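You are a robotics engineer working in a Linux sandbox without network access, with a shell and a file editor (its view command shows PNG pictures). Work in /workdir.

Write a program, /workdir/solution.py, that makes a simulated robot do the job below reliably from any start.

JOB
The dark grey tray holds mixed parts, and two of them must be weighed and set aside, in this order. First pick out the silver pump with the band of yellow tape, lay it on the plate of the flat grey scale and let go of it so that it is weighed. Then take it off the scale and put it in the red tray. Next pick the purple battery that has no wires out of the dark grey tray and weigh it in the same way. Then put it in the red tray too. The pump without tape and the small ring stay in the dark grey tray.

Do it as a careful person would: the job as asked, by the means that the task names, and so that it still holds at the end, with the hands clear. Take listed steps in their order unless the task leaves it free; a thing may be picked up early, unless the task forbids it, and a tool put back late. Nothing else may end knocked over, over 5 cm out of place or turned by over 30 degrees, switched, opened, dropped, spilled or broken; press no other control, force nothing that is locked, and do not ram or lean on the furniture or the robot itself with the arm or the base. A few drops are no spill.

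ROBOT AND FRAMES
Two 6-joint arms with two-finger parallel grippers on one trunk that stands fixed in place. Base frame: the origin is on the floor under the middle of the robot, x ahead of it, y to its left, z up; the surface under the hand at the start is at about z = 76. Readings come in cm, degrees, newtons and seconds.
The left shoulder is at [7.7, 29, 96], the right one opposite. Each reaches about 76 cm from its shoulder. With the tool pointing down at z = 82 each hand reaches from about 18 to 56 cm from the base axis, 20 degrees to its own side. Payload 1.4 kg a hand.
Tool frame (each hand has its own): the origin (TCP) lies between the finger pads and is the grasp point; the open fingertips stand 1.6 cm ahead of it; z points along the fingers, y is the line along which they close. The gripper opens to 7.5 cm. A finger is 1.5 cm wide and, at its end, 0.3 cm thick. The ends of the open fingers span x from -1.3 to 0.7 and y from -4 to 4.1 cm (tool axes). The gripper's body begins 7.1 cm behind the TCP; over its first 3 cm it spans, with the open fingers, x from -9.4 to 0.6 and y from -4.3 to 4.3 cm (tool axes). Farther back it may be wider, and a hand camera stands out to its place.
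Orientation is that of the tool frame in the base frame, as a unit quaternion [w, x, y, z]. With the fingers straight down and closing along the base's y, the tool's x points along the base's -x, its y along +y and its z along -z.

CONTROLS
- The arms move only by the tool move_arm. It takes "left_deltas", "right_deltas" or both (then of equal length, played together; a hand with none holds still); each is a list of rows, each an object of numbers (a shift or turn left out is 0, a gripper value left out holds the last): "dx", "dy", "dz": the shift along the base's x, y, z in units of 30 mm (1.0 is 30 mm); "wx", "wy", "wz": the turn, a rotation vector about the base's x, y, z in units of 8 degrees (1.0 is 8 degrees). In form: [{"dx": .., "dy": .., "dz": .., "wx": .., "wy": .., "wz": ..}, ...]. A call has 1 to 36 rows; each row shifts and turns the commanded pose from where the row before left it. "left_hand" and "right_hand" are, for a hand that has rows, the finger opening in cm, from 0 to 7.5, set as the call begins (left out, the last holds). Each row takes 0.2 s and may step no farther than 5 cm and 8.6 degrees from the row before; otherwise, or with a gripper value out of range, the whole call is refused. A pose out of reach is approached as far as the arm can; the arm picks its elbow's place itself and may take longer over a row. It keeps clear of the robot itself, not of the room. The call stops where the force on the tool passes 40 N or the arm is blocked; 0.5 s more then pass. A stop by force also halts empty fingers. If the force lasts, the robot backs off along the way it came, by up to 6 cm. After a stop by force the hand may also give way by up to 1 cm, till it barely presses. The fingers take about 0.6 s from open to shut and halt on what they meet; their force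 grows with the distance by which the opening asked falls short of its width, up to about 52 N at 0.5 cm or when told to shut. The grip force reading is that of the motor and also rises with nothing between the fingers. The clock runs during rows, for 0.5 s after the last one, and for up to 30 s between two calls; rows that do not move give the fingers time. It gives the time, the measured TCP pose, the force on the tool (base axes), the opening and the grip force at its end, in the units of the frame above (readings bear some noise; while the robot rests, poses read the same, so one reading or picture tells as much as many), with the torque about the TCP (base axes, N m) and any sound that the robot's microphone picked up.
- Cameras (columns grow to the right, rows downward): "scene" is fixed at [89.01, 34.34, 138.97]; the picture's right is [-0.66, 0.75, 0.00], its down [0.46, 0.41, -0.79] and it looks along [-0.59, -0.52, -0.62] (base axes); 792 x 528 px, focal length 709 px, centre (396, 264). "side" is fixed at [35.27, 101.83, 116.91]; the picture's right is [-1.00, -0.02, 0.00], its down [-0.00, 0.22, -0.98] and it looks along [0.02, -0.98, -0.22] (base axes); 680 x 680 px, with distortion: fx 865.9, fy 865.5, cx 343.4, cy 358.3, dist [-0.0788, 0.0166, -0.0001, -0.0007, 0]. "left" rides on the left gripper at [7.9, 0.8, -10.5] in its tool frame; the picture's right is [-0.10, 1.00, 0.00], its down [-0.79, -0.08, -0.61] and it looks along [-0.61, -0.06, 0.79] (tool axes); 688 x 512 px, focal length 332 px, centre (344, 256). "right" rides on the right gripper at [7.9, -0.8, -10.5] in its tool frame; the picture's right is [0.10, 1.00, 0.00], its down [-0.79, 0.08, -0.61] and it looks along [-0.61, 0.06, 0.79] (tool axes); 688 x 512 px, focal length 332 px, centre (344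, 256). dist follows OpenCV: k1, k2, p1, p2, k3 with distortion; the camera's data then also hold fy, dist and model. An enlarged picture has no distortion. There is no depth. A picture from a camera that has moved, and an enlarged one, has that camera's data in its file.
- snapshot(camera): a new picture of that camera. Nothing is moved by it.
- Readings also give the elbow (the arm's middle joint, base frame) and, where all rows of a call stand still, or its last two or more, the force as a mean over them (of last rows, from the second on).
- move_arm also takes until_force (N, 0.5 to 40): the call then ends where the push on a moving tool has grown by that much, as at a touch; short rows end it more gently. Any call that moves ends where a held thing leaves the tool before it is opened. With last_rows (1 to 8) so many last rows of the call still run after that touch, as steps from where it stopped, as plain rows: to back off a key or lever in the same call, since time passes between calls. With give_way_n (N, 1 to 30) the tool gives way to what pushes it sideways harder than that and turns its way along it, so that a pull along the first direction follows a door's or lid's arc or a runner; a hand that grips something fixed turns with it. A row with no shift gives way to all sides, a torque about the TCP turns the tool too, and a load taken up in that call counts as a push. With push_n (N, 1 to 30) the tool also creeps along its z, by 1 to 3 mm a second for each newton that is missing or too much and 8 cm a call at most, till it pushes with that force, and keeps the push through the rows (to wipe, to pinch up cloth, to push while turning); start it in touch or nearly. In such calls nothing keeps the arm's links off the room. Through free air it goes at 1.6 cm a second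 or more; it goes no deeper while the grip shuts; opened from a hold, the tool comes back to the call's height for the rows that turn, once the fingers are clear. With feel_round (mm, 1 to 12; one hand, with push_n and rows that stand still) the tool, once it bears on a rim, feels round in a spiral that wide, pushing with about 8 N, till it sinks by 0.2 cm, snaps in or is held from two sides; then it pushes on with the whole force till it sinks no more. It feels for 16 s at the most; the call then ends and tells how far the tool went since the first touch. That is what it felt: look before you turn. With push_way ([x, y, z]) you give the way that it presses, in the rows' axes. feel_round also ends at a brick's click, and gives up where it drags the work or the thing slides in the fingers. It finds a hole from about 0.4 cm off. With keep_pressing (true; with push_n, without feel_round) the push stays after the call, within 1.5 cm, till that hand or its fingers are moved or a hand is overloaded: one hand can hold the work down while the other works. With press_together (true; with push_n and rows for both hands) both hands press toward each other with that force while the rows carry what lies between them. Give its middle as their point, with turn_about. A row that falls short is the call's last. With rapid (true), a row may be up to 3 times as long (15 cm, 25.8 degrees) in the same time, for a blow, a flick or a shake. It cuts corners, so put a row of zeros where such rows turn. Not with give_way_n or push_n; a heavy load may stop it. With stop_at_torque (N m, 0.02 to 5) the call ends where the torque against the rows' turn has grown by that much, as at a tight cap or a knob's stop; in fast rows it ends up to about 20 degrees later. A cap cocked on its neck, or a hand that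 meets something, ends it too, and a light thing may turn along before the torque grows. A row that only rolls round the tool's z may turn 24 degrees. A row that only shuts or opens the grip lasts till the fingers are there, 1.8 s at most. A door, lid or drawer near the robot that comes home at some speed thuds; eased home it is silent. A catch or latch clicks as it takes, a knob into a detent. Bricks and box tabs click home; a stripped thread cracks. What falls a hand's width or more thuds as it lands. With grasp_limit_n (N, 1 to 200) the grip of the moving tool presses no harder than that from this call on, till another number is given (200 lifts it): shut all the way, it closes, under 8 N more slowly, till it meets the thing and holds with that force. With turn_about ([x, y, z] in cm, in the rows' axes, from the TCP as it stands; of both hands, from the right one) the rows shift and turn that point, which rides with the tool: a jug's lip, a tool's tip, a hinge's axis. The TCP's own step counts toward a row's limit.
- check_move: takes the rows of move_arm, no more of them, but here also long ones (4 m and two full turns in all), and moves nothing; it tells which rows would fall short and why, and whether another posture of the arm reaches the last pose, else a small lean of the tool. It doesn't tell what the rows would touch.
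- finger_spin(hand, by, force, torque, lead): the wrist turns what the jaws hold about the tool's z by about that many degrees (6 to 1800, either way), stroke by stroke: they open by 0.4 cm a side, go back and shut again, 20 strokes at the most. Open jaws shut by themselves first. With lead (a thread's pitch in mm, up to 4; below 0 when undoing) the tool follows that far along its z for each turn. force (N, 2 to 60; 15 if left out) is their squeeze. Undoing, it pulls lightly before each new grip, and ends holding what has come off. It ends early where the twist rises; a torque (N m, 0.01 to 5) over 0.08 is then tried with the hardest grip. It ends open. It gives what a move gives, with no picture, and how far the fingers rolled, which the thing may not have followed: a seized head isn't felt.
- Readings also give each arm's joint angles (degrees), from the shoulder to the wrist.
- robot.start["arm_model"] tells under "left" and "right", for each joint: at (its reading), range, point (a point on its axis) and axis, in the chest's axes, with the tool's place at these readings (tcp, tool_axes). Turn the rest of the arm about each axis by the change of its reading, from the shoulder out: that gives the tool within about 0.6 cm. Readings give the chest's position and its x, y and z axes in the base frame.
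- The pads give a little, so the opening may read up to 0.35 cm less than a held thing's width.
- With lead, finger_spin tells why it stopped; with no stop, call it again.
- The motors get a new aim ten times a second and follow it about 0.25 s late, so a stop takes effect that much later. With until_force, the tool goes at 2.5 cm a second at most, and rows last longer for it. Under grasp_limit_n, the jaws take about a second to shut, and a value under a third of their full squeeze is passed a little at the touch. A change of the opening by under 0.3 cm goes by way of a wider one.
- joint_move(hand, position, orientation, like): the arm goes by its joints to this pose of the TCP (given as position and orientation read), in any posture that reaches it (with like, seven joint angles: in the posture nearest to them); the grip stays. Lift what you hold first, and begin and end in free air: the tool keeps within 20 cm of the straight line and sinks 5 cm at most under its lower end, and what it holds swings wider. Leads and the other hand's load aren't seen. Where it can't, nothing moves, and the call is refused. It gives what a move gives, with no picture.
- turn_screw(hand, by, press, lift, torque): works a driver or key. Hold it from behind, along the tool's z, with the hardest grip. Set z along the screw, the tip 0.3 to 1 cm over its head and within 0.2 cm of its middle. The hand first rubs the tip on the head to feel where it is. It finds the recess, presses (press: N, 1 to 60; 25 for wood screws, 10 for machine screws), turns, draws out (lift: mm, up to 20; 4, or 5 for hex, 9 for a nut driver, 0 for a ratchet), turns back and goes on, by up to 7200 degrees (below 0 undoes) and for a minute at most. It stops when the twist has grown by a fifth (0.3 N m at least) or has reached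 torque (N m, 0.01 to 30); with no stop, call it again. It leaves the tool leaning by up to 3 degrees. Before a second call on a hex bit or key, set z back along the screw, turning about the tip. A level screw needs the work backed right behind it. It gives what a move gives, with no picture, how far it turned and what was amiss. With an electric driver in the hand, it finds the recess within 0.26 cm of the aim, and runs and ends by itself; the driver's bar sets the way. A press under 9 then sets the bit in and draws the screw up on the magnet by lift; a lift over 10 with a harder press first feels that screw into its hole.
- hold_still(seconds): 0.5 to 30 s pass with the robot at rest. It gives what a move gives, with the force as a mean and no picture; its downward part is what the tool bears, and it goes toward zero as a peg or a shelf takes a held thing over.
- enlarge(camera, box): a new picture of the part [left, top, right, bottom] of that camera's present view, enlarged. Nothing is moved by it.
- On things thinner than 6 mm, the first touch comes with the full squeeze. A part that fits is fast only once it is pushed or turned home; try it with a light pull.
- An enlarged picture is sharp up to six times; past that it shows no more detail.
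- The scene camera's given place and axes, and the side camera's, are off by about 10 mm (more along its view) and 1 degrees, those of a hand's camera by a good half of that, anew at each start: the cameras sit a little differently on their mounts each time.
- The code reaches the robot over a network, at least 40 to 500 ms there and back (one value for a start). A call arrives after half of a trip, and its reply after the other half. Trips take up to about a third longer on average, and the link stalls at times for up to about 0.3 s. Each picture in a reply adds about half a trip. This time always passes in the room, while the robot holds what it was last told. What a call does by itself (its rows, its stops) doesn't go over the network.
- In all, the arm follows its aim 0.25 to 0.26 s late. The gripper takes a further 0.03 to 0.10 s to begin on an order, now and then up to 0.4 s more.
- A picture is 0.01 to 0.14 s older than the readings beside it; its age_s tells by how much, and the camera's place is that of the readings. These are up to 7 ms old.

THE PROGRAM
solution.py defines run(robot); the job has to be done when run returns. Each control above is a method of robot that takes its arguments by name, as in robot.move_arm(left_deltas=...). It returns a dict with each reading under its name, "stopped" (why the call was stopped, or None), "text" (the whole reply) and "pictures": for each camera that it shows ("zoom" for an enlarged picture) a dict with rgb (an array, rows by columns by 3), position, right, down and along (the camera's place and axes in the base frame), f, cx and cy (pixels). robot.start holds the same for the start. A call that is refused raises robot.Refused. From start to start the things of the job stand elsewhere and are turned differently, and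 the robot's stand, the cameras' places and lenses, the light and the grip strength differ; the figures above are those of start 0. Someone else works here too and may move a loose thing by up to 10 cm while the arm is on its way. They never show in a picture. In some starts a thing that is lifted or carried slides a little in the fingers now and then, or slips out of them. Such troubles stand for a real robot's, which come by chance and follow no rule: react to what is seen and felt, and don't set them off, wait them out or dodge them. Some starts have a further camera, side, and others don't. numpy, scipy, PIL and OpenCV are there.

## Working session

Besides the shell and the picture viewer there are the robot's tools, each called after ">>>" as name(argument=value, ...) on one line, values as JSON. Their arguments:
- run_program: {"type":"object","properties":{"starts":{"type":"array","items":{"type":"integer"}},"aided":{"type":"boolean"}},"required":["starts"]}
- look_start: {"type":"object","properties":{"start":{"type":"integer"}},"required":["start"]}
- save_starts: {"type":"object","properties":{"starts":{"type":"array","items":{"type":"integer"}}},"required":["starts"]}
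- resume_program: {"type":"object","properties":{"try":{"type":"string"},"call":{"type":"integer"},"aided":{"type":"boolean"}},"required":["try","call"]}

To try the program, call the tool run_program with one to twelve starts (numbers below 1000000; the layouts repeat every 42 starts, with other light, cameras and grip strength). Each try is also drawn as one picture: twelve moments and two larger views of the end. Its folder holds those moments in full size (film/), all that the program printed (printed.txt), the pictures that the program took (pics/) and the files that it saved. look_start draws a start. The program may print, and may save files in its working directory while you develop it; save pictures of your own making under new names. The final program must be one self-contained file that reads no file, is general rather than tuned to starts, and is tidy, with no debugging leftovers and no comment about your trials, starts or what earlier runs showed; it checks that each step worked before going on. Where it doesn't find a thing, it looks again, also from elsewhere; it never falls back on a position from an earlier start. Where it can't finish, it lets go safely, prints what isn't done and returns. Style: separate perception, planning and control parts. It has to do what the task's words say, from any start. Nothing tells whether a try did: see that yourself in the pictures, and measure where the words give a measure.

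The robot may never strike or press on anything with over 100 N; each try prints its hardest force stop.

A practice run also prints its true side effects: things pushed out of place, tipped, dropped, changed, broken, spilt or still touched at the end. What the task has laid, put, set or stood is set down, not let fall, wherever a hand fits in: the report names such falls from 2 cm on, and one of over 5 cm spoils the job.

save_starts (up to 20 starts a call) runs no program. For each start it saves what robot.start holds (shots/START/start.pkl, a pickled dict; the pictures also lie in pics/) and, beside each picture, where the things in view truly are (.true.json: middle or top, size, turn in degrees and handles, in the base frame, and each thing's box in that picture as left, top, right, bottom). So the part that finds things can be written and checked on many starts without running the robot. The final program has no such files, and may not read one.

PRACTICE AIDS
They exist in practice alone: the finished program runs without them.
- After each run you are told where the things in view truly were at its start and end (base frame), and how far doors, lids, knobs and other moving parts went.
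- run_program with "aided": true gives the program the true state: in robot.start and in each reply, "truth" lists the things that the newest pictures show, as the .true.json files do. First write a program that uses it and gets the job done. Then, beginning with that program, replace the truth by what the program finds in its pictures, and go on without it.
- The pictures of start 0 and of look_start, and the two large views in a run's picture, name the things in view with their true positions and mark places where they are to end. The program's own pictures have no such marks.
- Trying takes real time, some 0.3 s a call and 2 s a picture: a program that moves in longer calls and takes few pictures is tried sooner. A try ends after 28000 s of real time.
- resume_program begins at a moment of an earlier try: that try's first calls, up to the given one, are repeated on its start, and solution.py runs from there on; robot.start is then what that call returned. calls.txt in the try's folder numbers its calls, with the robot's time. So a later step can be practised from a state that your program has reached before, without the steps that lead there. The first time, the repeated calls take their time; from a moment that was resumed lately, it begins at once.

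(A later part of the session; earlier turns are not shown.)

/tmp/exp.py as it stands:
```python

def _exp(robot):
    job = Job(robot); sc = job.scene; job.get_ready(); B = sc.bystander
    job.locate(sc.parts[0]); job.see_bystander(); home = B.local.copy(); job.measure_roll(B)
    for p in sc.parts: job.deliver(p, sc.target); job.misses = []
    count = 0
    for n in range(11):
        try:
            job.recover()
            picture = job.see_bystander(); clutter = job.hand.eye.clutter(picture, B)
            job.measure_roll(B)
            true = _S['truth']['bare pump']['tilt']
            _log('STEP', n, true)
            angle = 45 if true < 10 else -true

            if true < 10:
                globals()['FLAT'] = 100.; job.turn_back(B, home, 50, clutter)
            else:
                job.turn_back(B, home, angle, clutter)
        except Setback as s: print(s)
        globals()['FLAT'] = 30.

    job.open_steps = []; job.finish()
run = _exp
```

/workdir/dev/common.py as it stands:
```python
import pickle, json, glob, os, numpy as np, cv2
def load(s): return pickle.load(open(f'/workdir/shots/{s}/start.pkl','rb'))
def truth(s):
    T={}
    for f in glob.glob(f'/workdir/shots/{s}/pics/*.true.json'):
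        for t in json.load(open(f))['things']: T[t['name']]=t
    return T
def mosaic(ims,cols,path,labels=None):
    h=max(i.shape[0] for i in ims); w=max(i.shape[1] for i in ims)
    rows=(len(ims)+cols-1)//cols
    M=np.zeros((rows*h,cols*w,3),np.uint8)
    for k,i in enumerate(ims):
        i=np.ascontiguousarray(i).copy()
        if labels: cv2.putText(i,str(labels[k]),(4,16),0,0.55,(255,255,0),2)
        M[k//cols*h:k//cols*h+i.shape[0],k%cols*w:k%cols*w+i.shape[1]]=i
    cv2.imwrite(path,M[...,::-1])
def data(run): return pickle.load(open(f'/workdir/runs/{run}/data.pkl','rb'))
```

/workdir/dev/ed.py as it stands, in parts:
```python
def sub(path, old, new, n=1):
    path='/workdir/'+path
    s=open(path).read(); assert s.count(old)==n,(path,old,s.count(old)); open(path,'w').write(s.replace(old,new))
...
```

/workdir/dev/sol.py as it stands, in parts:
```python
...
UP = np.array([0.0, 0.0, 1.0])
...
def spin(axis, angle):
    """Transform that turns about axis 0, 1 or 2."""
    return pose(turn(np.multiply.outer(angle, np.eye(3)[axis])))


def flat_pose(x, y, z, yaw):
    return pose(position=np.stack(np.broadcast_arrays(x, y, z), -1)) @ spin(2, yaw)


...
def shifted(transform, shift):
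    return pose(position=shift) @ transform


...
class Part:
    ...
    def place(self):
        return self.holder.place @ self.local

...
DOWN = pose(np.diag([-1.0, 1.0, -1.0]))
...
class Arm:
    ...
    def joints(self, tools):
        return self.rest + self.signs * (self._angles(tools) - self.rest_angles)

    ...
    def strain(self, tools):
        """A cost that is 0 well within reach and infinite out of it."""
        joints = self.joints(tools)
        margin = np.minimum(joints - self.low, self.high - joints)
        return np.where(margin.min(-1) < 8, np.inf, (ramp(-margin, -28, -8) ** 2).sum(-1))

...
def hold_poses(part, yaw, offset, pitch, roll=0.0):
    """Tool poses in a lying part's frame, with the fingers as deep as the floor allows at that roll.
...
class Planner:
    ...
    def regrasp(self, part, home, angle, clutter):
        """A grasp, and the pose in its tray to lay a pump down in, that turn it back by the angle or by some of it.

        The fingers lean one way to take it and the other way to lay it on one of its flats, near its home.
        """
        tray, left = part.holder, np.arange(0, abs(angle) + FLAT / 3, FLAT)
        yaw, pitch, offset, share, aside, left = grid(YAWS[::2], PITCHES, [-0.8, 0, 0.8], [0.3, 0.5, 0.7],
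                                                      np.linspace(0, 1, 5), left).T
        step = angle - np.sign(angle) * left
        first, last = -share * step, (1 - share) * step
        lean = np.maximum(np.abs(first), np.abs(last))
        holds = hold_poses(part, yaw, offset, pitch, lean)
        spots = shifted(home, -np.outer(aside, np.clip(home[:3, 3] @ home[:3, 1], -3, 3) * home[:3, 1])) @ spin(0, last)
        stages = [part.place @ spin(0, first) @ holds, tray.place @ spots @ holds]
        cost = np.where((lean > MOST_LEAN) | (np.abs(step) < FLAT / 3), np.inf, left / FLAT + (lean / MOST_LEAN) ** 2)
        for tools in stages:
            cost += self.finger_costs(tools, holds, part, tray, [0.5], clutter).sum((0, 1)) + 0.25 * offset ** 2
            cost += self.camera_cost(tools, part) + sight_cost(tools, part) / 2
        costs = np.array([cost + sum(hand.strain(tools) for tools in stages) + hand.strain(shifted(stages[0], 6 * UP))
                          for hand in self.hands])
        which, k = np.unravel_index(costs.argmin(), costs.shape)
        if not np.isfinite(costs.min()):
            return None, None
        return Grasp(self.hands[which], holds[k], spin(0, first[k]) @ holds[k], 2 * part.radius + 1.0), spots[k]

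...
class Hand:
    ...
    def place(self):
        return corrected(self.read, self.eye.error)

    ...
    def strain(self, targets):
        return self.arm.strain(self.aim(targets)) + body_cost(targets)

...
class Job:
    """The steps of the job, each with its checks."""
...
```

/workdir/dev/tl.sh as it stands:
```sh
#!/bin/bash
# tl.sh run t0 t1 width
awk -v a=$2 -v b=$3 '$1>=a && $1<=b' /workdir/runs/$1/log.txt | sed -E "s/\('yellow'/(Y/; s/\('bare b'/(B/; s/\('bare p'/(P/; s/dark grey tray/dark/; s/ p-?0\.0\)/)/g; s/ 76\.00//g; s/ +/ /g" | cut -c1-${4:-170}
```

```bash
cd /workdir/dev; cat > t8.py <<'E'
from common import *; from sol import *; import sol,time,sys,types
np.set_printoptions(precision=1,suppress=True,linewidth=220)
def ori(T):
    R = T[:3, :3] @ DOWN[:3, :3]; y, r, p = Rotation.from_matrix(R).as_euler('ZXY', degrees=True); return '[%.1f %.1f %.1f y%.0f r%.0f p%.0f]' % (*T[:3, 3], y, r, -p)
for s in map(int,sys.argv[1:]):
    S=load(s); T=truth(s); J=Job(types.SimpleNamespace(start=S)); sc=J.scene
    for n,f in (('pump tray',sc.source),('bench scale',sc.scale),('reject tray',sc.target)): f.place=flat_pose(*T[n]['centre'][:2],76,T[n]['yaw']+90)
    B=sc.bystander; B.holder=sc.source; n='bare pump'
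    home=inv(sc.source.place)@flat_pose(*T[n]['centre'],T[n]['yaw'])@flat_pose(-1.29,0,0,0)
    print(s,sc.source.place[:2,3],home[:3,3],home[:2,0])
    cl=np.array([5.6,4.1])+1.35*np.c_[np.cos(np.arange(60)),np.sin(np.arange(60))]
    for ang in (120,90,60,30):
        B.local=home@flat_pose(0,-ang/57.3*1.2,0,0); t0=time.time()
        g,sp=J.planner.regrasp(B,home,-ang,cl)
        print('  ',ang, g and (g.hand.name,ori(g.approach),ori(sp@g.hold),g.hand.arm.joints(B.place@g.approach),g.hand.arm.joints(sc.source.place@sp@g.hold)),'%.1f'%(time.time()-t0))
E
python3 t8.py 0 3 7 10 22
```

```text
0 [45. 12.] [-1.9  2.6  1.5] [1. 0.]
   120 ('left', '[-0.4 -0.4 1.5 y-0 r15 p15]', '[-2.3 1.0 3.0 y-0 r-15 p15]', array([ 31.8,  43.8,  88.5,  42.3, 110.4,  28.9]), array([ 18.8,  33.1, 108.7,  19. ,  81.2,  22.3])) 0.6
   90 ('left', '[-0.3 -0.4 1.5 y0 r15 p10]', '[-2.2 1.0 3.0 y-0 r-15 p10]', array([ 30. ,  47.1,  82.6,  48.9, 107.9,  28.5]), array([ 18.1,  36.7, 102.1,  26.8,  79.1,  20.8])) 0.5
   60 ('left', '[-0.3 -0.4 1.5 y0 r15 p10]', '[-2.2 1.0 3.0 y-0 r-15 p10]', array([ 29.3,  46.4,  83.9,  48.1, 107.9,  27.7]), array([ 18.1,  36.7, 102.1,  26.8,  79.1,  20.8])) 0.4
   30 ('left', '[-0.3 -0.4 1.5 y0 r15 p10]', '[-2.2 1.0 3.0 y-0 r-15 p10]', array([ 28.6,  45.7,  85.1,  47.3, 107.9,  27. ]), array([ 18.1,  36.7, 102.1,  26.8,  79.1,  20.8])) 0.3
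3 [50. 12.] [-1.9  2.6  1.5] [1. 0.]
   120 ('left', '[-0.4 -0.4 1.5 y-0 r15 p15]', '[-2.3 1.0 3.0 y-0 r-15 p15]', array([ 28.6,  52.8,  71.8,  48.8, 110.1,  25.5]), array([16.7, 41.6, 93.5, 26. , 80.5, 20.2])) 0.6
   90 ('left', '[-0.4 -0.4 1.5 y-0 r15 p15]', '[-2.3 1.0 3.0 y-0 r-15 p15]', array([ 28. ,  52.1,  73.2,  47.9, 110. ,  24.8]), array([16.7, 41.6, 93.5, 26. , 80.5, 20.2])) 0.5
   60 ('left', '[-0.4 -0.4 1.5 y-0 r15 p15]', '[-2.3 1.0 3.0 y-0 r-15 p15]', array([ 27.3,  51.3,  74.7,  47. , 109.9,  24.1]), array([16.7, 41.6, 93.5, 26. , 80.5, 20.2])) 0.5
   30 ('left', '[-0.4 -0.4 1.5 y-0 r15 p15]', '[-2.3 1.0 3.0 y-0 r-15 p15]', array([ 26.6,  50.6,  76. ,  46.1, 109.8,  23.3]), array([16.7, 41.6, 93.5, 26. , 80.5, 20.2])) 0.3
7 [26.9 36.8] [-1.9  2.6  1.5] [ 1. -0.]
   120 None 0.7
   90 None 0.5
   60 None 0.4
   30 None 0.3
10 [45.  7.] [-1.9  2.6  1.5] [1. 0.]
   120 ('left', '[-0.6 -0.4 1.5 y-0 r15 p20]', '[-2.5 1.1 3.0 y-0 r-15 p20]', array([ 38.4,  46.5,  83.8,  42.3, 113.8,  34.2]), array([ 26.6,  33.1, 109.5,  12.8,  86.3,  30.1])) 0.8
   90 ('left', '[-0.4 -0.4 1.5 y-0 r15 p15]', '[-2.3 1.0 3.0 y-0 r-15 p15]', array([ 36.5,  49.4,  78.2,  48.8, 110.8,  33.9]), array([ 25.5,  36.2, 103.3,  20.4,  83.5,  28.7])) 0.6
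   60 ('left', '[-0.4 -0.4 1.5 y-0 r15 p15]', '[-2.3 1.0 3.0 y-0 r-15 p15]', array([ 35.9,  48.5,  79.8,  47.8, 110.7,  33.2]), array([ 25.5,  36.2, 103.3,  20.4,  83.5,  28.7])) 0.4
   30 ('left', '[-0.4 -0.4 1.5 y-0 r15 p15]', '[-2.3 1.0 3.0 y-0 r-15 p15]', array([ 35.2,  47.7,  81.4,  46.8, 110.7,  32.5]), array([ 25.5,  36.2, 103.3,  20.4,  83.5,  28.7])) 0.3
22 [40. 12.] [-1.9  2.6  1.5] [1. 0.]
   120 ('left', '[-0.3 -0.4 1.5 y0 r15 p10]', '[-2.2 1.0 3.0 y-0 r-15 p10]', array([ 34.3,  39.8,  95.9,  44.3, 108. ,  33.1]), array([ 20.6,  28.5, 116.2,  20.5,  79.8,  23.3])) 0.9
   90 ('left', '[-0.3 -0.4 1.5 y0 r15 p10]', '[-2.2 1.0 3.0 y-0 r-15 p10]', array([ 33.6,  39.1,  97.1,  43.5, 108. ,  32.3]), array([ 20.6,  28.5, 116.2,  20.5,  79.8,  23.3])) 0.7
   60 ('left', '[-0.3 -0.4 1.5 y0 r15 p10]', '[-2.2 1.0 3.0 y-0 r-15 p10]', array([ 32.8,  38.4,  98.4,  42.7, 108. ,  31.5]), array([ 20.6,  28.5, 116.2,  20.5,  79.8,  23.3])) 0.3
   30 ('left', '[-0.1 -0.4 1.4 y0 r15 p5]', '[-2.0 1.0 2.9 y-0 r-15 p5]', array([ 30.8,  41.5,  93.5,  48.4, 105.4,  30.6]), array([ 19.8,  32.3, 110.1,  27.7,  77.7,  21.6])) 0.3
```

```bash
cd /workdir/dev; python3 t5.py 7; cat >> t8.py <<'E'
    h=J.hands[0]; print(h.arm.low,h.arm.high)
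    for yaw in (0,180):
      for pitch in (-20,-10,0,10,20):
        for roll in (-15,15):
            T=B.place@spin(0,roll)@hold_poses(B,yaw,0,pitch,15)
            print(yaw,pitch,roll,h.arm.joints(T),h.strain(T[None]),h.strain(shifted(T,6*UP)[None]))
E
python3 t8.py 7 | tail -21
```

```text
7 [27. 37.] [44. 30.] [42.  2.] -88.0
   l [0.5 0.1 y-0 r-5 p-0] o3.5 e137 -> [44.6 31.7 y-0 r0 p-0] (0.6 1.2) e85 3s | l [-0.1 0.0 y-0 r0 p5] o3.9 e95 -> [40.4 3.5 y-88 r0 p5] (-1.2 -1.2) e79 2s | 
   l [-0.1 -0.3 y0 r10 p5] o2.4 e141 -> [44.8 30.9 y-45 r0 p5] (0.6 0.0) e95 4s | l [-0.1 0.0 y-0 r0 p5] o2.9 e95 -> [43.9 4.8 y-88 r0 p5] (-2.4 2.4) e71 1s | 
[-148.  -88.   24.  -88.    2. -118.] [173. 118. 175.  88. 178. 118.]
0 -20 -15 [-36.8  29.2 126.2  43.1  73.2   2.8] [inf] [0.]
0 -20 15 [-21.9  33.9 118.5  51.9  95.1  26.9] [1.4] [0.]
0 -10 -15 [-36.8  19.3 136.   32.8  73.9   5.7] [inf] [0.]
0 -10 15 [-18.8  25.4 126.9  43.5  98.7  28.7] [0.] [0.]
0 0 -15 [-36.5   9.3 145.8  22.6  75.2   8.8] [inf] [0.1]
0 0 15 [-15.2  17.1 135.3  35.1 103.   30.7] [0.8] [0.]
0 10 -15 [-35.5  -0.7 155.7  12.4  77.1  12.2] [inf] [0.9]
0 10 15 [-10.8   9.5 143.6  26.9 108.   32.9] [inf] [0.3]
0 20 -15 [-33.6 -10.7 165.4   2.4  80.2  16.1] [inf] [inf]
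0 20 15 [ -5.5   2.7 151.6  18.8 113.9  35.4] [inf] [inf]
180 -20 -15 [ -16.6  -21.3  184.2   -7.5   87.1 -148.3] [inf] [inf]
180 -20 15 [  13.     2.9  165.2   13.5  114.8 -124.3] [inf] [inf]
180 -10 -15 [ -25.7  -18.4  174.8    8.9   79.5 -158. ] [inf] [inf]
180 -10 15 [   5.4    2.1  158.7   24.3  107.2 -130.2] [inf] [inf]
180 0 -15 [ -31.1  -10.   165.    21.3   75.5 -165.6] [inf] [inf]
180 0 15 [  -1.4    5.2  151.3   34.   100.8 -135.4] [inf] [inf]
180 10 -15 [ -34.2   -0.4  155.    32.8   73.6 -171.6] [inf] [inf]
180 10 15 [  -7.2   10.7  143.2   43.3   95.4 -140.1] [inf] [inf]
180 20 -15 [ -36.     9.5  144.9   43.9   72.9 -176.4] [inf] [inf]
180 20 15 [ -12.1   17.6  134.7   52.5   91.1 -144.2] [inf] [inf]
```

```bash
cd /workdir/dev; python3 - <<'E'
from ed import *
sub(L,"[-0.8, 0, 0.8], [0.3, 0.5, 0.7],\n                                                      np.linspace(0, 1, 5), left).T","[-0.8, 0, 0.8], np.linspace(0.2, 0.8, 5),\n                                                      np.linspace(0, 1, 5), left).T")
E
python3 build.py; python3 t8.py 7 | head -5 | cut -c1-200; cd ..; cat src/[1-5]0*.py /tmp/exp.py src/devlog.py > solution.py
```

```text
7 [26.9 36.8] [-1.9  2.6  1.5] [ 1. -0.]
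   120 ('left', '[0.8 -0.6 1.3 y-0 r24 p-0]', '[-1.1 0.2 2.9 y-0 r-6 p0]', array([ -8. ,  25.9, 125.5,  43.7, 109. ,  39.5]), array([-25.5,  11.8, 140.8,  25.4,  84.3,  19.6])) 1.8
   90 ('left', '[0.8 -0.6 1.3 y-0 r24 p-0]', '[-1.1 0.2 2.9 y-0 r-6 p0]', array([ -9. ,  25.2, 126.5,  42.9, 109.2,  38.4]), array([-25.5,  11.8, 140.8,  25.4,  84.3,  19.6])) 0.9
   60 ('left', '[0.8 -0.6 1.3 y-0 r24 p-0]', '[-1.1 0.2 2.9 y-0 r-6 p0]', array([-10.1,  24.5, 127.6,  42.2, 109.5,  37.4]), array([-25.5,  11.8, 140.8,  25.4,  84.3,  19.6])) 0.6
   30 ('left', '[0.8 -0.6 1.3 y-0 r24 p-0]', '[-1.1 0.2 2.9 y-0 r-6 p0]', array([-11.2,  23.9, 128.6,  41.4, 109.7,  36.3]), array([-25.5,  11.8, 140.8,  25.4,  84.3,  19.6])) 0.4
```

>>> run_program(starts=[29,0,49], aided=true)

```text
start 29: the program ran to its end; ended at 886 s after 575 calls; force stops 0; side effects: pump tray was pushed out of place; pump was pushed out of place; reject tray was pushed out of place; scale was pushed out of place; picture: runs/027_start29/film.png
truly, at the start (base frame, cm): yellow-taped pump middle [50.0, 9.5, 77.5], turned -4.0 degrees; bench scale pan top [59.8, -5.0, 77.8], turned -90.0 degrees; reject tray middle [48.9, -26.0, 78.0], turned 125.0 degrees; bare battery cell middle [55.4, 11.9, 77.0], turned -89.0 degrees; bench scale tare button middle [49.4, -10.5, 77.9], slid to -0.0 (shut 0.0, open 0.2); bare pump middle [49.4, 14.6, 77.5], turned 0.0 degrees; pump tray middle [50.0, 12.0, 78.0], turned -90.0 degrees; spare bottle collar middle [55.6, 16.1, 77.1], turned -90.0 degrees; bench scale middle [58.0, -5.0, 76.9], turned -90.0 degrees; charger power switch middle [62.6, 25.0, 80.5], turned to 0.0 degrees (shut 0.0, open 90.0)
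truly, at the end (base frame, cm): yellow-taped pump middle [51.3, -36.6, 77.5], turned -16.0 degrees; bench scale pan top [66.1, -19.2, 77.8], turned -61.0 degrees; reject tray middle [51.0, -35.4, 78.0], turned 72.0 degrees; bare battery cell middle [49.3, -38.2, 77.0], turned 164.0 degrees; bench scale tare button middle [59.7, -29.1, 77.9], slid to -0.0 (shut 0.0, open 0.2); charger power switch middle [62.6, 25.0, 80.5], turned to 0.0 degrees (shut 0.0, open 90.0)
truly, parts that move: bench scale tare button slides from 0 (shut) to 2 (open) mm: -0 at the start, -0 to -0 on the way, -0 at the end; charger power switch turns from 0 (shut) to 90 (open) degrees: 0 at the start, 0 to 0 on the way, 0 at the end; tester vent valve turns from 0 (shut) to 90 (open) degrees: 0 at the start, 0 to 0 on the way, 0 at the end; tester run button slides from 0 (shut) to 3 (open) mm: -0 at the start, -0 to -0 on the way, -0 at the end; charger contact slide slides from 0 (shut) to 16 (open) mm: 16 at the start, 16 to 16 on the way, 16 at the end
the fingers missed it
the fingers met something
the fingers met something
the fingers met something
the fingers met something
the fingers met something
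the fingers met something
it is not where it was
the fingers met something
the fingers met something

start 0: the program ran to its end; ended at 958 s after 706 calls; force stops 0; side effects: none; picture: runs/027_start0/film.png
truly, at the start (base frame, cm): yellow-taped pump middle [45.0, 9.5, 77.5], turned -4.0 degrees; bench scale pan top [54.8, -5.0, 77.8], turned -90.0 degrees; reject tray middle [53.4, -25.7, 78.0], turned 158.0 degrees; bare battery cell middle [50.4, 11.9, 77.0], turned -89.0 degrees; bare pump middle [44.4, 14.6, 77.5], turned 0.0 degrees; bench scale tare button middle [44.4, -10.5, 77.9], slid to -0.0 (shut 0.0, open 0.2); pump tray middle [45.0, 12.0, 78.0], turned -90.0 degrees; spare bottle collar middle [50.6, 16.1, 77.1], turned -90.0 degrees; bench scale middle [53.0, -5.0, 76.9], turned -90.0 degrees; charger power switch middle [57.6, 25.0, 80.5], turned to 0.0 degrees (shut 0.0, open 90.0); charger contact slide middle [64.0, 33.6, 81.4], slid to 1.6 (shut 0.0, open 1.6)
truly, at the end (base frame, cm): yellow-taped pump middle [52.5, -24.9, 77.5], turned 68.0 degrees; bench scale pan top [54.8, -5.0, 77.8], turned -90.0 degrees; reject tray middle [53.4, -25.7, 78.0], turned 158.0 degrees; bare battery cell middle [54.5, -29.0, 77.0], turned -111.0 degrees; tester vent valve middle [57.6, 46.3, 80.9], turned to 0.0 degrees (shut 0.0, open 90.0); tester run button middle [57.6, 51.7, 80.2], slid to -0.0 (shut 0.0, open 0.3); bare pump middle [44.5, 12.5, 77.5], turned -1.0 degrees; charger power switch middle [57.6, 25.0, 80.5], turned to 0.0 degrees (shut 0.0, open 90.0); pump tray middle [45.1, 11.9, 78.0], turned -90.0 degrees; spare bottle collar middle [50.6, 16.0, 77.1], turned -90.0 degrees; bench scale tare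 button middle [44.4, -10.5, 77.9], slid to -0.0 (shut 0.0, open 0.2); charger contact slide middle [64.0, 33.6, 81.4], slid to 1.6 (shut 0.0, open 1.6)
truly, parts that move: bench scale tare button slides from 0 (shut) to 2 (open) mm: -0 at the start, -0 to -0 on the way, -0 at the end; charger power switch turns from 0 (shut) to 90 (open) degrees: 0 at the start, 0 to 0 on the way, 0 at the end; charger contact slide slides from 0 (shut) to 16 (open) mm: 16 at the start, 16 to 16 on the way, 16 at the end; tester vent valve turns from 0 (shut) to 90 (open) degrees: 0 at the start, 0 to 0 on the way, 0 at the end; tester run button slides from 0 (shut) to 3 (open) mm: -0 at the start, -0 to -0 on the way, -0 at the end; red stop button slides from 0 (shut) to 3 (open) mm: -0 at the start, -0 to -0 on the way, -0 at the end; green start button slides from 0 (shut) to 3 (open) mm: -0 at the start, -0 to -0 on the way, -0 at the end; counter zero button slides from 0 (shut) to 3 (open) mm: -0 at the start, -0 to -0 on the way, -0 at the end
the fingers met something
it is not where it was

start 49: the program ran to its end; ended at 361 s after 245 calls; force stops 0; side effects: none; picture: runs/027_start49/film.png
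truly, at the start (base frame, cm): yellow-taped pump middle [28.6, 35.0, 77.5], turned 41.0 degrees; bench scale pan top [45.8, 31.7, 77.8], turned -45.0 degrees; reject tray middle [41.6, 2.2, 78.0], turned -178.0 degrees; bare battery cell middle [30.8, 40.5, 77.0], turned -44.0 degrees; bare pump middle [24.6, 38.2, 77.5], turned 45.0 degrees; pump tray middle [26.9, 36.8, 78.0], turned -45.0 degrees; spare bottle collar middle [27.9, 43.6, 77.1], turned -45.0 degrees; bench scale middle [44.5, 30.4, 76.9], turned -45.0 degrees; bench scale tare button middle [42.4, 20.4, 77.9], slid to -0.0 (shut 0.0, open 0.2); charger power switch middle [26.6, 54.9, 80.5], turned to 0.0 degrees (shut 0.0, open 90.0); black cell lead middle [48.5, 49.4, 76.3]; laid-out set's battery cell middle [51.9, 46.9, 76.7], turned 135.0 degrees; red cell lead middle [46.9, 52.9, 76.4]; charger contact slide middle [25.0, 65.5, 81.4], slid to 1.6 (shut 0.0, open 1.6); black motor lead middle [47.4, 55.7, 76.9]; laid-out set's pump middle [53.7, 50.9, 77.2], turned -45.0 degrees
truly, at the end (base frame, cm): yellow-taped pump middle [41.0, 3.5, 77.5], turned 62.0 degrees; bench scale pan top [45.8, 31.7, 77.8], turned -45.0 degrees; reject tray middle [41.6, 2.2, 78.0], turned -178.0 degrees; bare battery cell middle [44.1, 1.1, 77.0], turned -102.0 degrees; spare bottle collar middle [27.9, 43.6, 77.1], turned -45.0 degrees; bare pump middle [24.6, 38.2, 77.5], turned 45.0 degrees; pump tray middle [26.9, 36.8, 78.0], turned -45.0 degrees; charger power switch middle [26.6, 54.9, 80.5], turned to 0.0 degrees (shut 0.0, open 90.0); charger contact slide middle [25.0, 65.5, 81.4], slid to 1.6 (shut 0.0, open 1.6); bench scale middle [44.5, 30.4, 76.9], turned -45.0 degrees; red cell lead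 middle [46.9, 52.9, 76.4]; black cell lead middle [48.5, 49.4, 76.3]; black motor lead middle [47.4, 55.7, 76.9]; bench scale tare button middle [42.4, 20.4, 77.9], slid to -0.0 (shut 0.0, open 0.2); laid-out set's switch panel middle [44.9, 59.0, 76.4], turned 45.0 degrees; laid-out set's battery cell middle [51.9, 46.9, 76.7], turned 135.0 degrees
truly, parts that move: bench scale tare button slides from 0 (shut) to 2 (open) mm: -0 at the start, -0 to -0 on the way, -0 at the end; charger power switch turns from 0 (shut) to 90 (open) degrees: 0 at the start, 0 to 0 on the way, 0 at the end; charger contact slide slides from 0 (shut) to 16 (open) mm: 16 at the start, 16 to 16 on the way, 16 at the end; tester vent valve turns from 0 (shut) to 90 (open) degrees: 0 at the start, 0 to 0 on the way, 0 at the end; tester run button slides from 0 (shut) to 3 (open) mm: -0 at the start, -0 to -0 on the way, -0 at the end
no grasp is within reach
no grasp is within reach
no grasp is within reach
no grasp is within reach
no grasp is within reach
no grasp is within reach
no grasp is within reach
no grasp is within reach
no grasp is within reach
no grasp is within reach
no grasp is within reach
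```

```bash
cd /workdir/dev; grep -n -E "SETBACK|ROLL|STEP|PLAN regrasp|sweep|> deliver" ../runs/027_start29/log.txt | cut -c1-190 | head -70
```

```text
40:  44.8   sweep pic9 True 77/84/100 58/77/100 79/85/100 ('(-2.03 2.60 1.49 y0.7 p-0.1)', 'TRUE (-1.89 2.60 1.50 y0.0 p0.0)')
51:  53.7 ROLL -6.0 TRUE 0
52:  53.7 > deliver taped pump red tray
151: 142.1 > deliver bare battery red tray
267: 243.7   sweep pic44 True 67/82/100 54/82/100 66/83/100 ('(-2.01 2.58 1.50 y-0.3 p-0.1)', 'TRUE (-1.89 2.60 1.50 y0.0 p0.0)')
279: 251.7 ROLL -14.0 TRUE 0
280: 251.7 STEP 0 0
281: 251.7 PLAN regrasp 50 ('left', '[-0.56 0.65 1.40 yaw-0.0 roll-25.0 pitch20.0]', '[-2.58 1.94 2.90 yaw0.6 roll25.0 pitch19.9]', '(-2.03 2.60 1.49 y0.7 p-0.1)') 0.2s
347: 312.8 SETBACK the fingers missed it
374: 346.5   sweep pic64 True 72/82/100 52/79/100 72/81/100 ('(-2.01 4.17 1.50 y0.8 p-0.0)', 'TRUE (-1.80 4.08 1.80 y1.0 p0.0)')
390: 366.3 ROLL -120.0 TRUE 131
391: 366.3 STEP 1 131
392: 366.3 PLAN regrasp -131 ('right', '[-0.72 -0.54 1.45 yaw-0.0 roll20.5 pitch25.0]', '[-2.75 3.13 2.94 yaw0.7 roll-20.5 pitch24.9]', '(-2.03 2.60 1.49 y0.7 p-0.1)') 1.0s
423: 390.2 SETBACK the fingers met something
433: 396.1   sweep pic75 True 72/82/100 58/76/100 77/82/100 ('(-1.99 4.17 1.50 y0.0 p-0.0)', 'TRUE (-1.80 4.10 1.80 y-0.0 p0.0)')
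449: 416.4 ROLL -120.0 TRUE 131
450: 416.4 STEP 2 131
451: 416.4 PLAN regrasp -131 ('right', '[-0.72 -0.54 1.45 yaw-0.0 roll20.5 pitch25.0]', '[-2.75 3.13 2.94 yaw0.7 roll-20.5 pitch24.9]', '(-2.03 2.60 1.49 y0.7 p-0.1)') 1.0s
476: 436.2 SETBACK the fingers met something
486: 442.2   sweep pic85 True 77/82/100 53/82/100 77/81/100 ('(-2.00 4.22 1.51 y0.6 p-0.0)', 'TRUE (-1.80 4.10 1.80 y-0.0 p0.0)')
502: 462.4 ROLL -124.0 TRUE 131
503: 462.4 STEP 3 131
504: 462.4 PLAN regrasp -131 ('right', '[-0.72 -0.54 1.45 yaw-0.0 roll20.5 pitch25.0]', '[-2.75 3.13 2.94 yaw0.7 roll-20.5 pitch24.9]', '(-2.03 2.60 1.49 y0.7 p-0.1)') 1.1s
529: 482.0 SETBACK the fingers met something
539: 487.8   sweep pic95 True 74/84/100 59/77/100 76/85/100 ('(-2.00 4.20 1.50 y-0.4 p-0.0)', 'TRUE (-1.90 4.14 1.80 y-0.0 p0.0)')
555: 507.6 ROLL -122.0 TRUE 131
556: 507.6 STEP 4 131
557: 507.6 PLAN regrasp -131 ('right', '[-0.56 -0.54 1.45 yaw-0.0 roll20.5 pitch20.0]', '[-2.60 3.13 2.95 yaw0.7 roll-20.5 pitch19.9]', '(-2.03 2.60 1.49 y0.7 p-0.1)') 1.2s
582: 528.3 SETBACK the fingers met something
592: 534.0   sweep pic105 True 77/83/100 62/75/100 80/81/100 ('(-2.01 4.19 1.50 y-0.8 p-0.0)', 'TRUE (-1.90 4.14 1.80 y-0.0 p0.0)')
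608: 553.5 ROLL -124.0 TRUE 131
609: 553.5 STEP 5 131
610: 553.5 PLAN regrasp -131 ('right', '[-0.56 -0.54 1.45 yaw-0.0 roll20.5 pitch20.0]', '[-2.60 3.13 2.95 yaw0.7 roll-20.5 pitch19.9]', '(-2.03 2.60 1.49 y0.7 p-0.1)') 0.6s
630: 570.8 SETBACK the fingers met something
640: 576.3   sweep pic114 True 75/86/100 64/73/100 77/83/100 ('(-2.04 4.20 1.50 y-0.2 p-0.0)', 'TRUE (-1.80 4.10 1.80 y-0.0 p0.0)')
656: 596.7 ROLL -124.0 TRUE 131
657: 596.7 STEP 6 131
658: 596.7 PLAN regrasp -131 ('right', '[-0.72 -0.54 1.45 yaw-0.0 roll20.5 pitch25.0]', '[-2.75 3.13 2.94 yaw0.7 roll-20.5 pitch24.9]', '(-2.03 2.60 1.49 y0.7 p-0.1)') 0.5s
683: 616.5 SETBACK the fingers met something
693: 622.4   sweep pic124 True 76/83/100 51/81/100 77/82/100 ('(-2.04 4.19 1.50 y-0.6 p-0.0)', 'TRUE (-1.80 4.10 1.80 y-0.0 p0.0)')
709: 643.1 ROLL -122.0 TRUE 131
710: 643.1 STEP 7 131
711: 643.1 PLAN regrasp -131 ('right', '[-0.56 -0.54 1.45 yaw-0.0 roll20.5 pitch20.0]', '[-2.60 3.13 2.95 yaw0.7 roll-20.5 pitch19.9]', '(-2.03 2.60 1.49 y0.7 p-0.1)') 0.5s
756: 677.0 SETBACK it is not where it was
766: 683.9   sweep pic138 True 72/80/100 50/80/100 76/81/100 ('(-2.02 4.22 1.50 y-0.1 p-0.0)', 'TRUE (-1.90 4.14 1.70 y-0.0 p0.0)')
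782: 703.9 ROLL -124.0 TRUE 130
783: 703.9 STEP 8 130
784: 703.9 PLAN regrasp -130 ('right', '[-0.72 -0.53 1.45 yaw-0.0 roll20.0 pitch25.0]', '[-2.75 3.12 2.95 yaw0.7 roll-20.0 pitch24.9]', '(-2.03 2.60 1.49 y0.7 p-0.1)') 0.6s
808: 722.3 SETBACK the fingers met something
818: 728.2   sweep pic148 True 75/83/100 56/79/100 75/81/100 ('(-2.04 4.22 1.51 y0.3 p-0.0)', 'TRUE (-1.90 4.14 1.70 y-0.0 p0.0)')
834: 748.1 ROLL -122.0 TRUE 130
835: 748.1 STEP 9 130
836: 748.1 PLAN regrasp -130 ('right', '[-0.72 -0.53 1.45 yaw-0.0 roll20.0 pitch25.0]', '[-2.75 3.12 2.95 yaw0.7 roll-20.0 pitch24.9]', '(-2.03 2.60 1.49 y0.7 p-0.1)') 0.6s
860: 766.7 SETBACK the fingers met something
870: 772.4   sweep pic158 True 72/81/100 48/82/100 72/80/100 ('(-2.03 4.22 1.50 y-0.1 p-0.0)', 'TRUE (-1.90 4.14 1.70 y-0.0 p0.0)')
886: 791.6 ROLL -122.0 TRUE 130
887: 791.6 STEP 10 130
888: 791.6 PLAN regrasp -130 ('right', '[-0.72 -0.53 1.45 yaw-0.0 roll20.0 pitch25.0]', '[-2.75 3.12 2.95 yaw0.7 roll-20.0 pitch24.9]', '(-2.03 2.60 1.49 y0.7 p-0.1)') 0.5s
```

View /workdir/runs/027_start29/film.png

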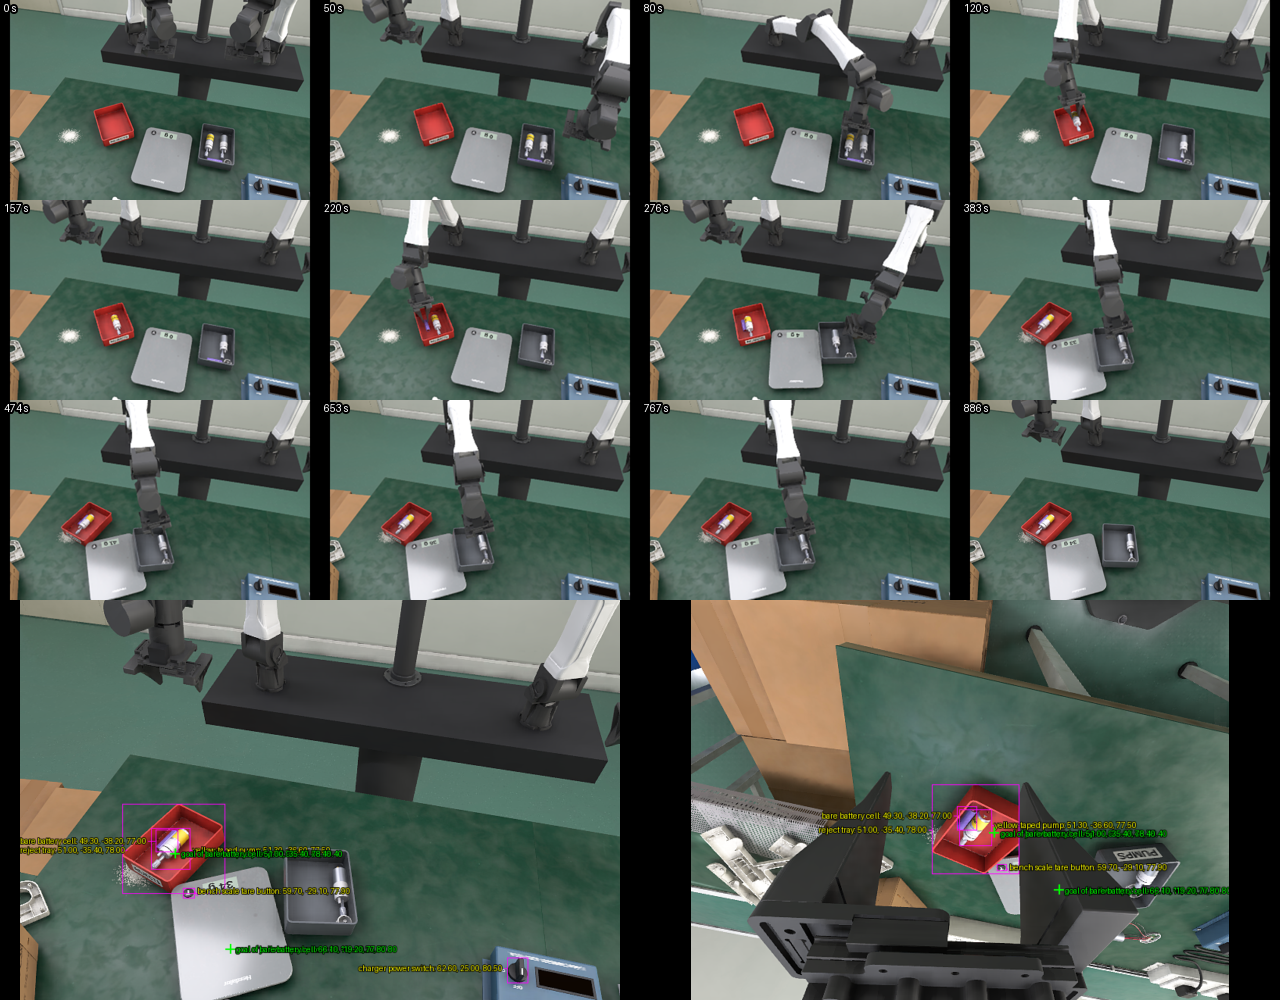

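```bash
cd /workdir/dev; ./tl.sh 027_start29 251 300 200 | grep -v -E "WATCH" | head -60
```

```text
 251.7 #167 l 6 [47.07 5.43 88.78 yaw-31.1 roll-0.6 pitch10.0] lag [-0.13 -0.13 0.15 -0.52 0.33 -0.05] w7.52 g0 F [-5. 3. -0.]
 251.7 track pic47 dark True 97/92/74 (49.74 10.83 y1.1) TRUE (50.00 12.00 y0.0) err [ 0. 0. -0.56 3.29 3.57 0. ] 0.6s
 251.7 #169 enlarge TEXT ['2.70 times; it has an f, cx and cy of its own']
 251.7 roll_scores pic48 75/67/91 -14.0 2.17 TRUE 0
 251.7 ROLL -14.0 TRUE 0
 251.7 STEP 0 0
 251.7 PLAN regrasp 50 ('left', '[-0.56 0.65 1.40 yaw-0.0 roll-25.0 pitch20.0]', '[-2.58 1.94 2.90 yaw0.6 roll25.0 pitch19.9]', '(-2.03 2.60 1.49 y0.7 p-0.1)') 0.2s
 255.6 #170 l 7 [47.08 17.40 85.79 yaw0.8 roll-24.4 pitch19.2] lag [ 0.03 0.02 -0.31 0.62 0.66 -0.37] w3.41 g0 F [ 5. -0. -1.]
 255.6 track pic49 dark True 83/66/85 (50.19 11.71 y0.8) TRUE (50.00 12.00 y0.0) err [ 0. 0. -0.9 1.88 4.08 0. ] 0.6s
 255.6 track_part pic49 True 73/78/100 (-2.04 2.59 1.50 y-1.3 p-0.1) TRUE (-1.89 2.60 1.50 y0.0)
 255.6 > nudge [47.58 17.03 83.40 yaw-0.5 roll-25.0 pitch19.9]
 258.4 #172 l 4 [47.56 16.88 83.24 yaw-0.1 roll-25.7 pitch19.7] lag [ 0.28 -0.07 0.6 -0.7 -0.41 0.41] w3.41 g0 F [0. 1. 2.]
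 258.4 track pic50 dark True 82/65/91 (50.06 11.46 y0.6) TRUE (50.00 12.00 y0.0) err [ 0. 0. -0.88 1.78 4.01 0. ] 0.7s
 258.4 track_part pic50 True 75/76/93 (-2.01 2.56 1.50 y-1.0 p-0.1) TRUE (-1.89 2.60 1.50 y0.0)
 258.4 > nudge [47.47 15.80 81.37 yaw-0.4 roll-25.0 pitch19.9]
 261.3 #174 l 4 [47.73 16.18 81.39 yaw-0.2 roll-24.1 pitch20.2] lag [ 0.57 0.33 0.71 0.32 -1.03 0.45] w3.41 g0 F [2. 2. 3.]
 261.3 track pic51 dark True 82/63/92 (50.04 11.26 y0.7) TRUE (50.00 11.90 y0.0) err [ 0. 0. -0.85 1.95 3.94 0. ] 0.7s
 261.3 track_part pic51 True 78/73/82 (-1.99 0.94 1.50 y-0.7 p-0.1) TRUE (-1.89 0.80 1.50 y0.0)
 261.3 > nudge [47.48 14.00 81.42 yaw-0.0 roll-25.0 pitch19.9]
 264.3 #176 l 4 [47.30 14.28 81.17 yaw0.3 roll-24.1 pitch19.8] lag [ 0.35 0.5 0.5 0.83 -0.92 0.48] w3.41 g0 F [0. 2. 2.]
 264.3 track pic52 dark True 63/58/71 (49.73 10.51 y2.7) TRUE (50.10 10.30 y3.0) err [ 0. 0. -1.13 3.38 3.54 0. ] 0.6s
 264.3 track_part pic52 True 83/83/76 (-2.01 -0.82 1.50 y-0.3 p-0.2) TRUE (-1.99 -0.06 1.50 y0.0)
 264.3 > nudge [47.14 11.15 80.89 yaw2.5 roll-25.0 pitch19.8]
 267.3 #178 l 5 [47.27 12.90 80.47 yaw4.2 roll-21.8 pitch19.7] lag [ 0.44 2.15 0.13 3.52 -0.26 1.94] w3.45 g2 F [-2. 6. 4.]
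 267.3 track pic53 dark True 31/56/71 84/60/90 (50.07 8.34 y5.7) TRUE (50.10 9.40 y5.0) err [ 0. 0. -0.96 2.67 3.87 0. ] 1.2s
 267.3 track_part pic53 True 73/90/75 (-1.97 0.27 1.50 y-1.8 p-0.2) TRUE (-1.86 0.35 1.50 y-0.0)
 267.3 > nudge [47.42 9.83 80.64 yaw4.0 roll-25.0 pitch19.8]
 270.9 #180 l 5 [46.90 10.01 80.02 yaw4.7 roll-24.0 pitch19.0] lag [-0.09 2.34 -0.49 4.43 0.66 2.22] w3.46 g1 F [-5. 5. 2.]
 270.9 track pic54 dark True 26/53/67 87/58/89 (50.08 5.59 y9.4) TRUE (50.20 6.70 y9.0) err [ 0. 0. -1.07 2.96 3.86 0. ] 1.3s
 270.9 track_part pic54 True 74/88/66 (-1.98 -0.25 1.50 y-1.5 p-0.1) TRUE (-1.91 -0.10 1.50 y0.0)
 270.9 > sink [47.48 5.92 79.61 yaw7.9 roll-25.0 pitch19.8] 0.15
 273.9 #182 l 1 [46.71 9.00 79.85 yaw5.1 roll-23.5 pitch18.0] lag [-0.44 2.5 -1.02 4.63 1.61 2.12] w3.46 g2 F [-6. 5. 0.]
 274.9 #183 l 1 [46.49 8.30 79.82 yaw5.7 roll-23.1 pitch17.0] lag [-0.78 2.7 -1.39 4.9 2.53 2.28] w3.50 g3 F [-6. 7. 0.]
 275.9 #184 l 1 [46.39 7.71 79.85 yaw6.0 roll-22.7 pitch16.3] lag [-0.98 2.82 -1.61 5.22 3.27 2.26] w3.50 g2 F [-5. 6. 0.]
 276.9 #185 l 1 [46.22 7.12 79.93 yaw6.0 roll-22.7 pitch15.9] lag [-1.23 2.78 -1.7 5.25 3.58 2.06] w3.50 g2 F [-6. 7. -0.]
 277.9 #186 l 1 [46.27 6.71 79.85 yaw6.1 roll-22.5 pitch15.4] lag [-1.23 2.75 -1.87 5.37 4.05 1.95] w3.50 g3 F [-6. 7. 0.]
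 278.8 #187 l 1 [46.17 6.32 79.91 yaw6.1 roll-22.7 pitch15.3] lag [-1.37 2.63 -1.85 5.25 4.15 1.9 ] w3.47 g2 F [-6. 6. 1.]
 279.8 #188 l 1 [46.18 6.17 79.99 yaw6.0 roll-22.8 pitch15.3] lag [-1.38 2.64 -1.76 5.14 4.09 1.78] w3.48 g2 F [-6. 7. -0.]
 280.8 #189 l 1 [46.17 6.03 79.88 yaw6.0 roll-22.8 pitch15.2] lag [-1.41 2.62 -1.8 5.13 4.2 1.75] w3.48 g2 F [-6. 6. 0.]
 281.8 #190 l 1 [46.17 6.01 79.87 yaw6.0 roll-22.8 pitch15.2] lag [-1.42 2.68 -1.76 5.13 4.2 1.75] w3.48 g2 F [-6. 7. 1.]
 282.8 #191 l 1 [46.17 6.01 79.87 yaw6.0 roll-22.8 pitch15.2] lag [-1.43 2.75 -1.71 5.13 4.2 1.75] w3.48 g2 F [-5. 7. 1.]
 283.8 #192 l 1 [46.19 5.93 79.84 yaw6.0 roll-22.8 pitch15.2] lag [-1.42 2.75 -1.69 5.13 4.2 1.75] w3.44 g2 F [-7. 7. 0.]
 284.8 #193 l 1 [46.20 5.90 79.84 yaw6.1 roll-22.8 pitch15.0] lag [-1.42 2.78 -1.63 5.13 4.36 1.82] w3.48 g3 F [-6. 8. 1.]
 285.8 #194 l 1 [46.20 5.88 79.82 yaw6.1 roll-22.8 pitch15.0] lag [-1.43 2.8 -1.59 5.13 4.36 1.82] w3.49 g2 F [-7. 8. 3.]
 286.8 #195 l 1 [46.20 5.88 79.81 yaw6.1 roll-22.8 pitch15.0] lag [-1.43 2.85 -1.54 5.13 4.36 1.82] w3.49 g2 F [-6. 7. 2.]
 287.8 #196 l 1 [46.19 5.88 79.83 yaw6.1 roll-22.8 pitch15.0] lag [-1.45 2.89 -1.45 5.13 4.36 1.82] w3.49 g2 F [-6. 8. 2.]
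 288.8 #197 l 1 [46.20 5.86 79.81 yaw6.3 roll-22.7 pitch15.0] lag [-1.44 2.92 -1.41 5.22 4.39 1.95] w3.49 g2 F [-7. 8. 3.]
 289.8 #198 l 1 [46.20 5.86 79.80 yaw6.3 roll-22.7 pitch15.0] lag [-1.45 2.96 -1.35 5.22 4.39 1.95] w3.49 g2 F [-7. 8. 3.]
 290.8 #199 l 1 [46.21 5.84 79.79 yaw6.3 roll-22.5 pitch14.9] lag [-1.45 2.98 -1.3 5.32 4.51 1.94] w3.49 g3 F [-8. 9. 4.]
 291.8 #200 l 1 [46.21 5.84 79.79 yaw6.3 roll-22.5 pitch14.9] lag [-1.45 3.01 -1.23 5.32 4.51 1.94] w3.49 g2 F [-7. 8. 4.]
 292.7 #201 l 1 [46.21 5.82 79.77 yaw6.4 roll-22.4 pitch14.9] lag [-1.46 3.03 -1.18 5.41 4.55 2.07] w3.48 g2 F [-6. 9. 5.]
 293.7 #202 l 1 [46.26 5.83 79.58 yaw6.4 roll-22.3 pitch14.9] lag [-1.41 3.07 -1.3 5.54 4.58 2.09] w3.48 g3 F [-6. 9. 4.]
 293.7 track pic55 dark True 27/51/58 81/56/76 (50.15 1.93 y19.4) TRUE (50.20 3.20 y18.0) err [ 0. 0. -1.11 2.53 4.07 0. ] 1.3s
 293.7 track_part pic55 True 77/83/63 (-2.01 -0.30 1.50 y-1.5 p-0.2) TRUE (-1.83 -0.04 1.50 y-0.0)
 293.7 > nudge [47.53 1.71 79.54 yaw17.9 roll-25.0 pitch19.8]
 297.6 #204 l 6 [47.68 2.28 78.92 yaw16.3 roll-21.1 pitch23.0] lag [-1.4 3.59 -2.15 7.4 4.92 2.43] w3.48 g2 F [-2. 6. 3.]
 297.6 track pic56 dark True 29/50/60 92/55/87 (51.86 -1.21 y24.3) TRUE (52.10 0.40 y24.0) err [ 0. 0. -1.47 4.19 3.6 0. ] 1.0s
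 297.6 track_part pic56 True 72/91/43 (-1.88 -0.04 1.50 y-1.7 p-0.1) TRUE (-1.97 0.19 1.60 y-0.0)
 297.6 > nudge [49.45 -1.78 78.56 yaw22.6 roll-25.0 pitch19.9]
```

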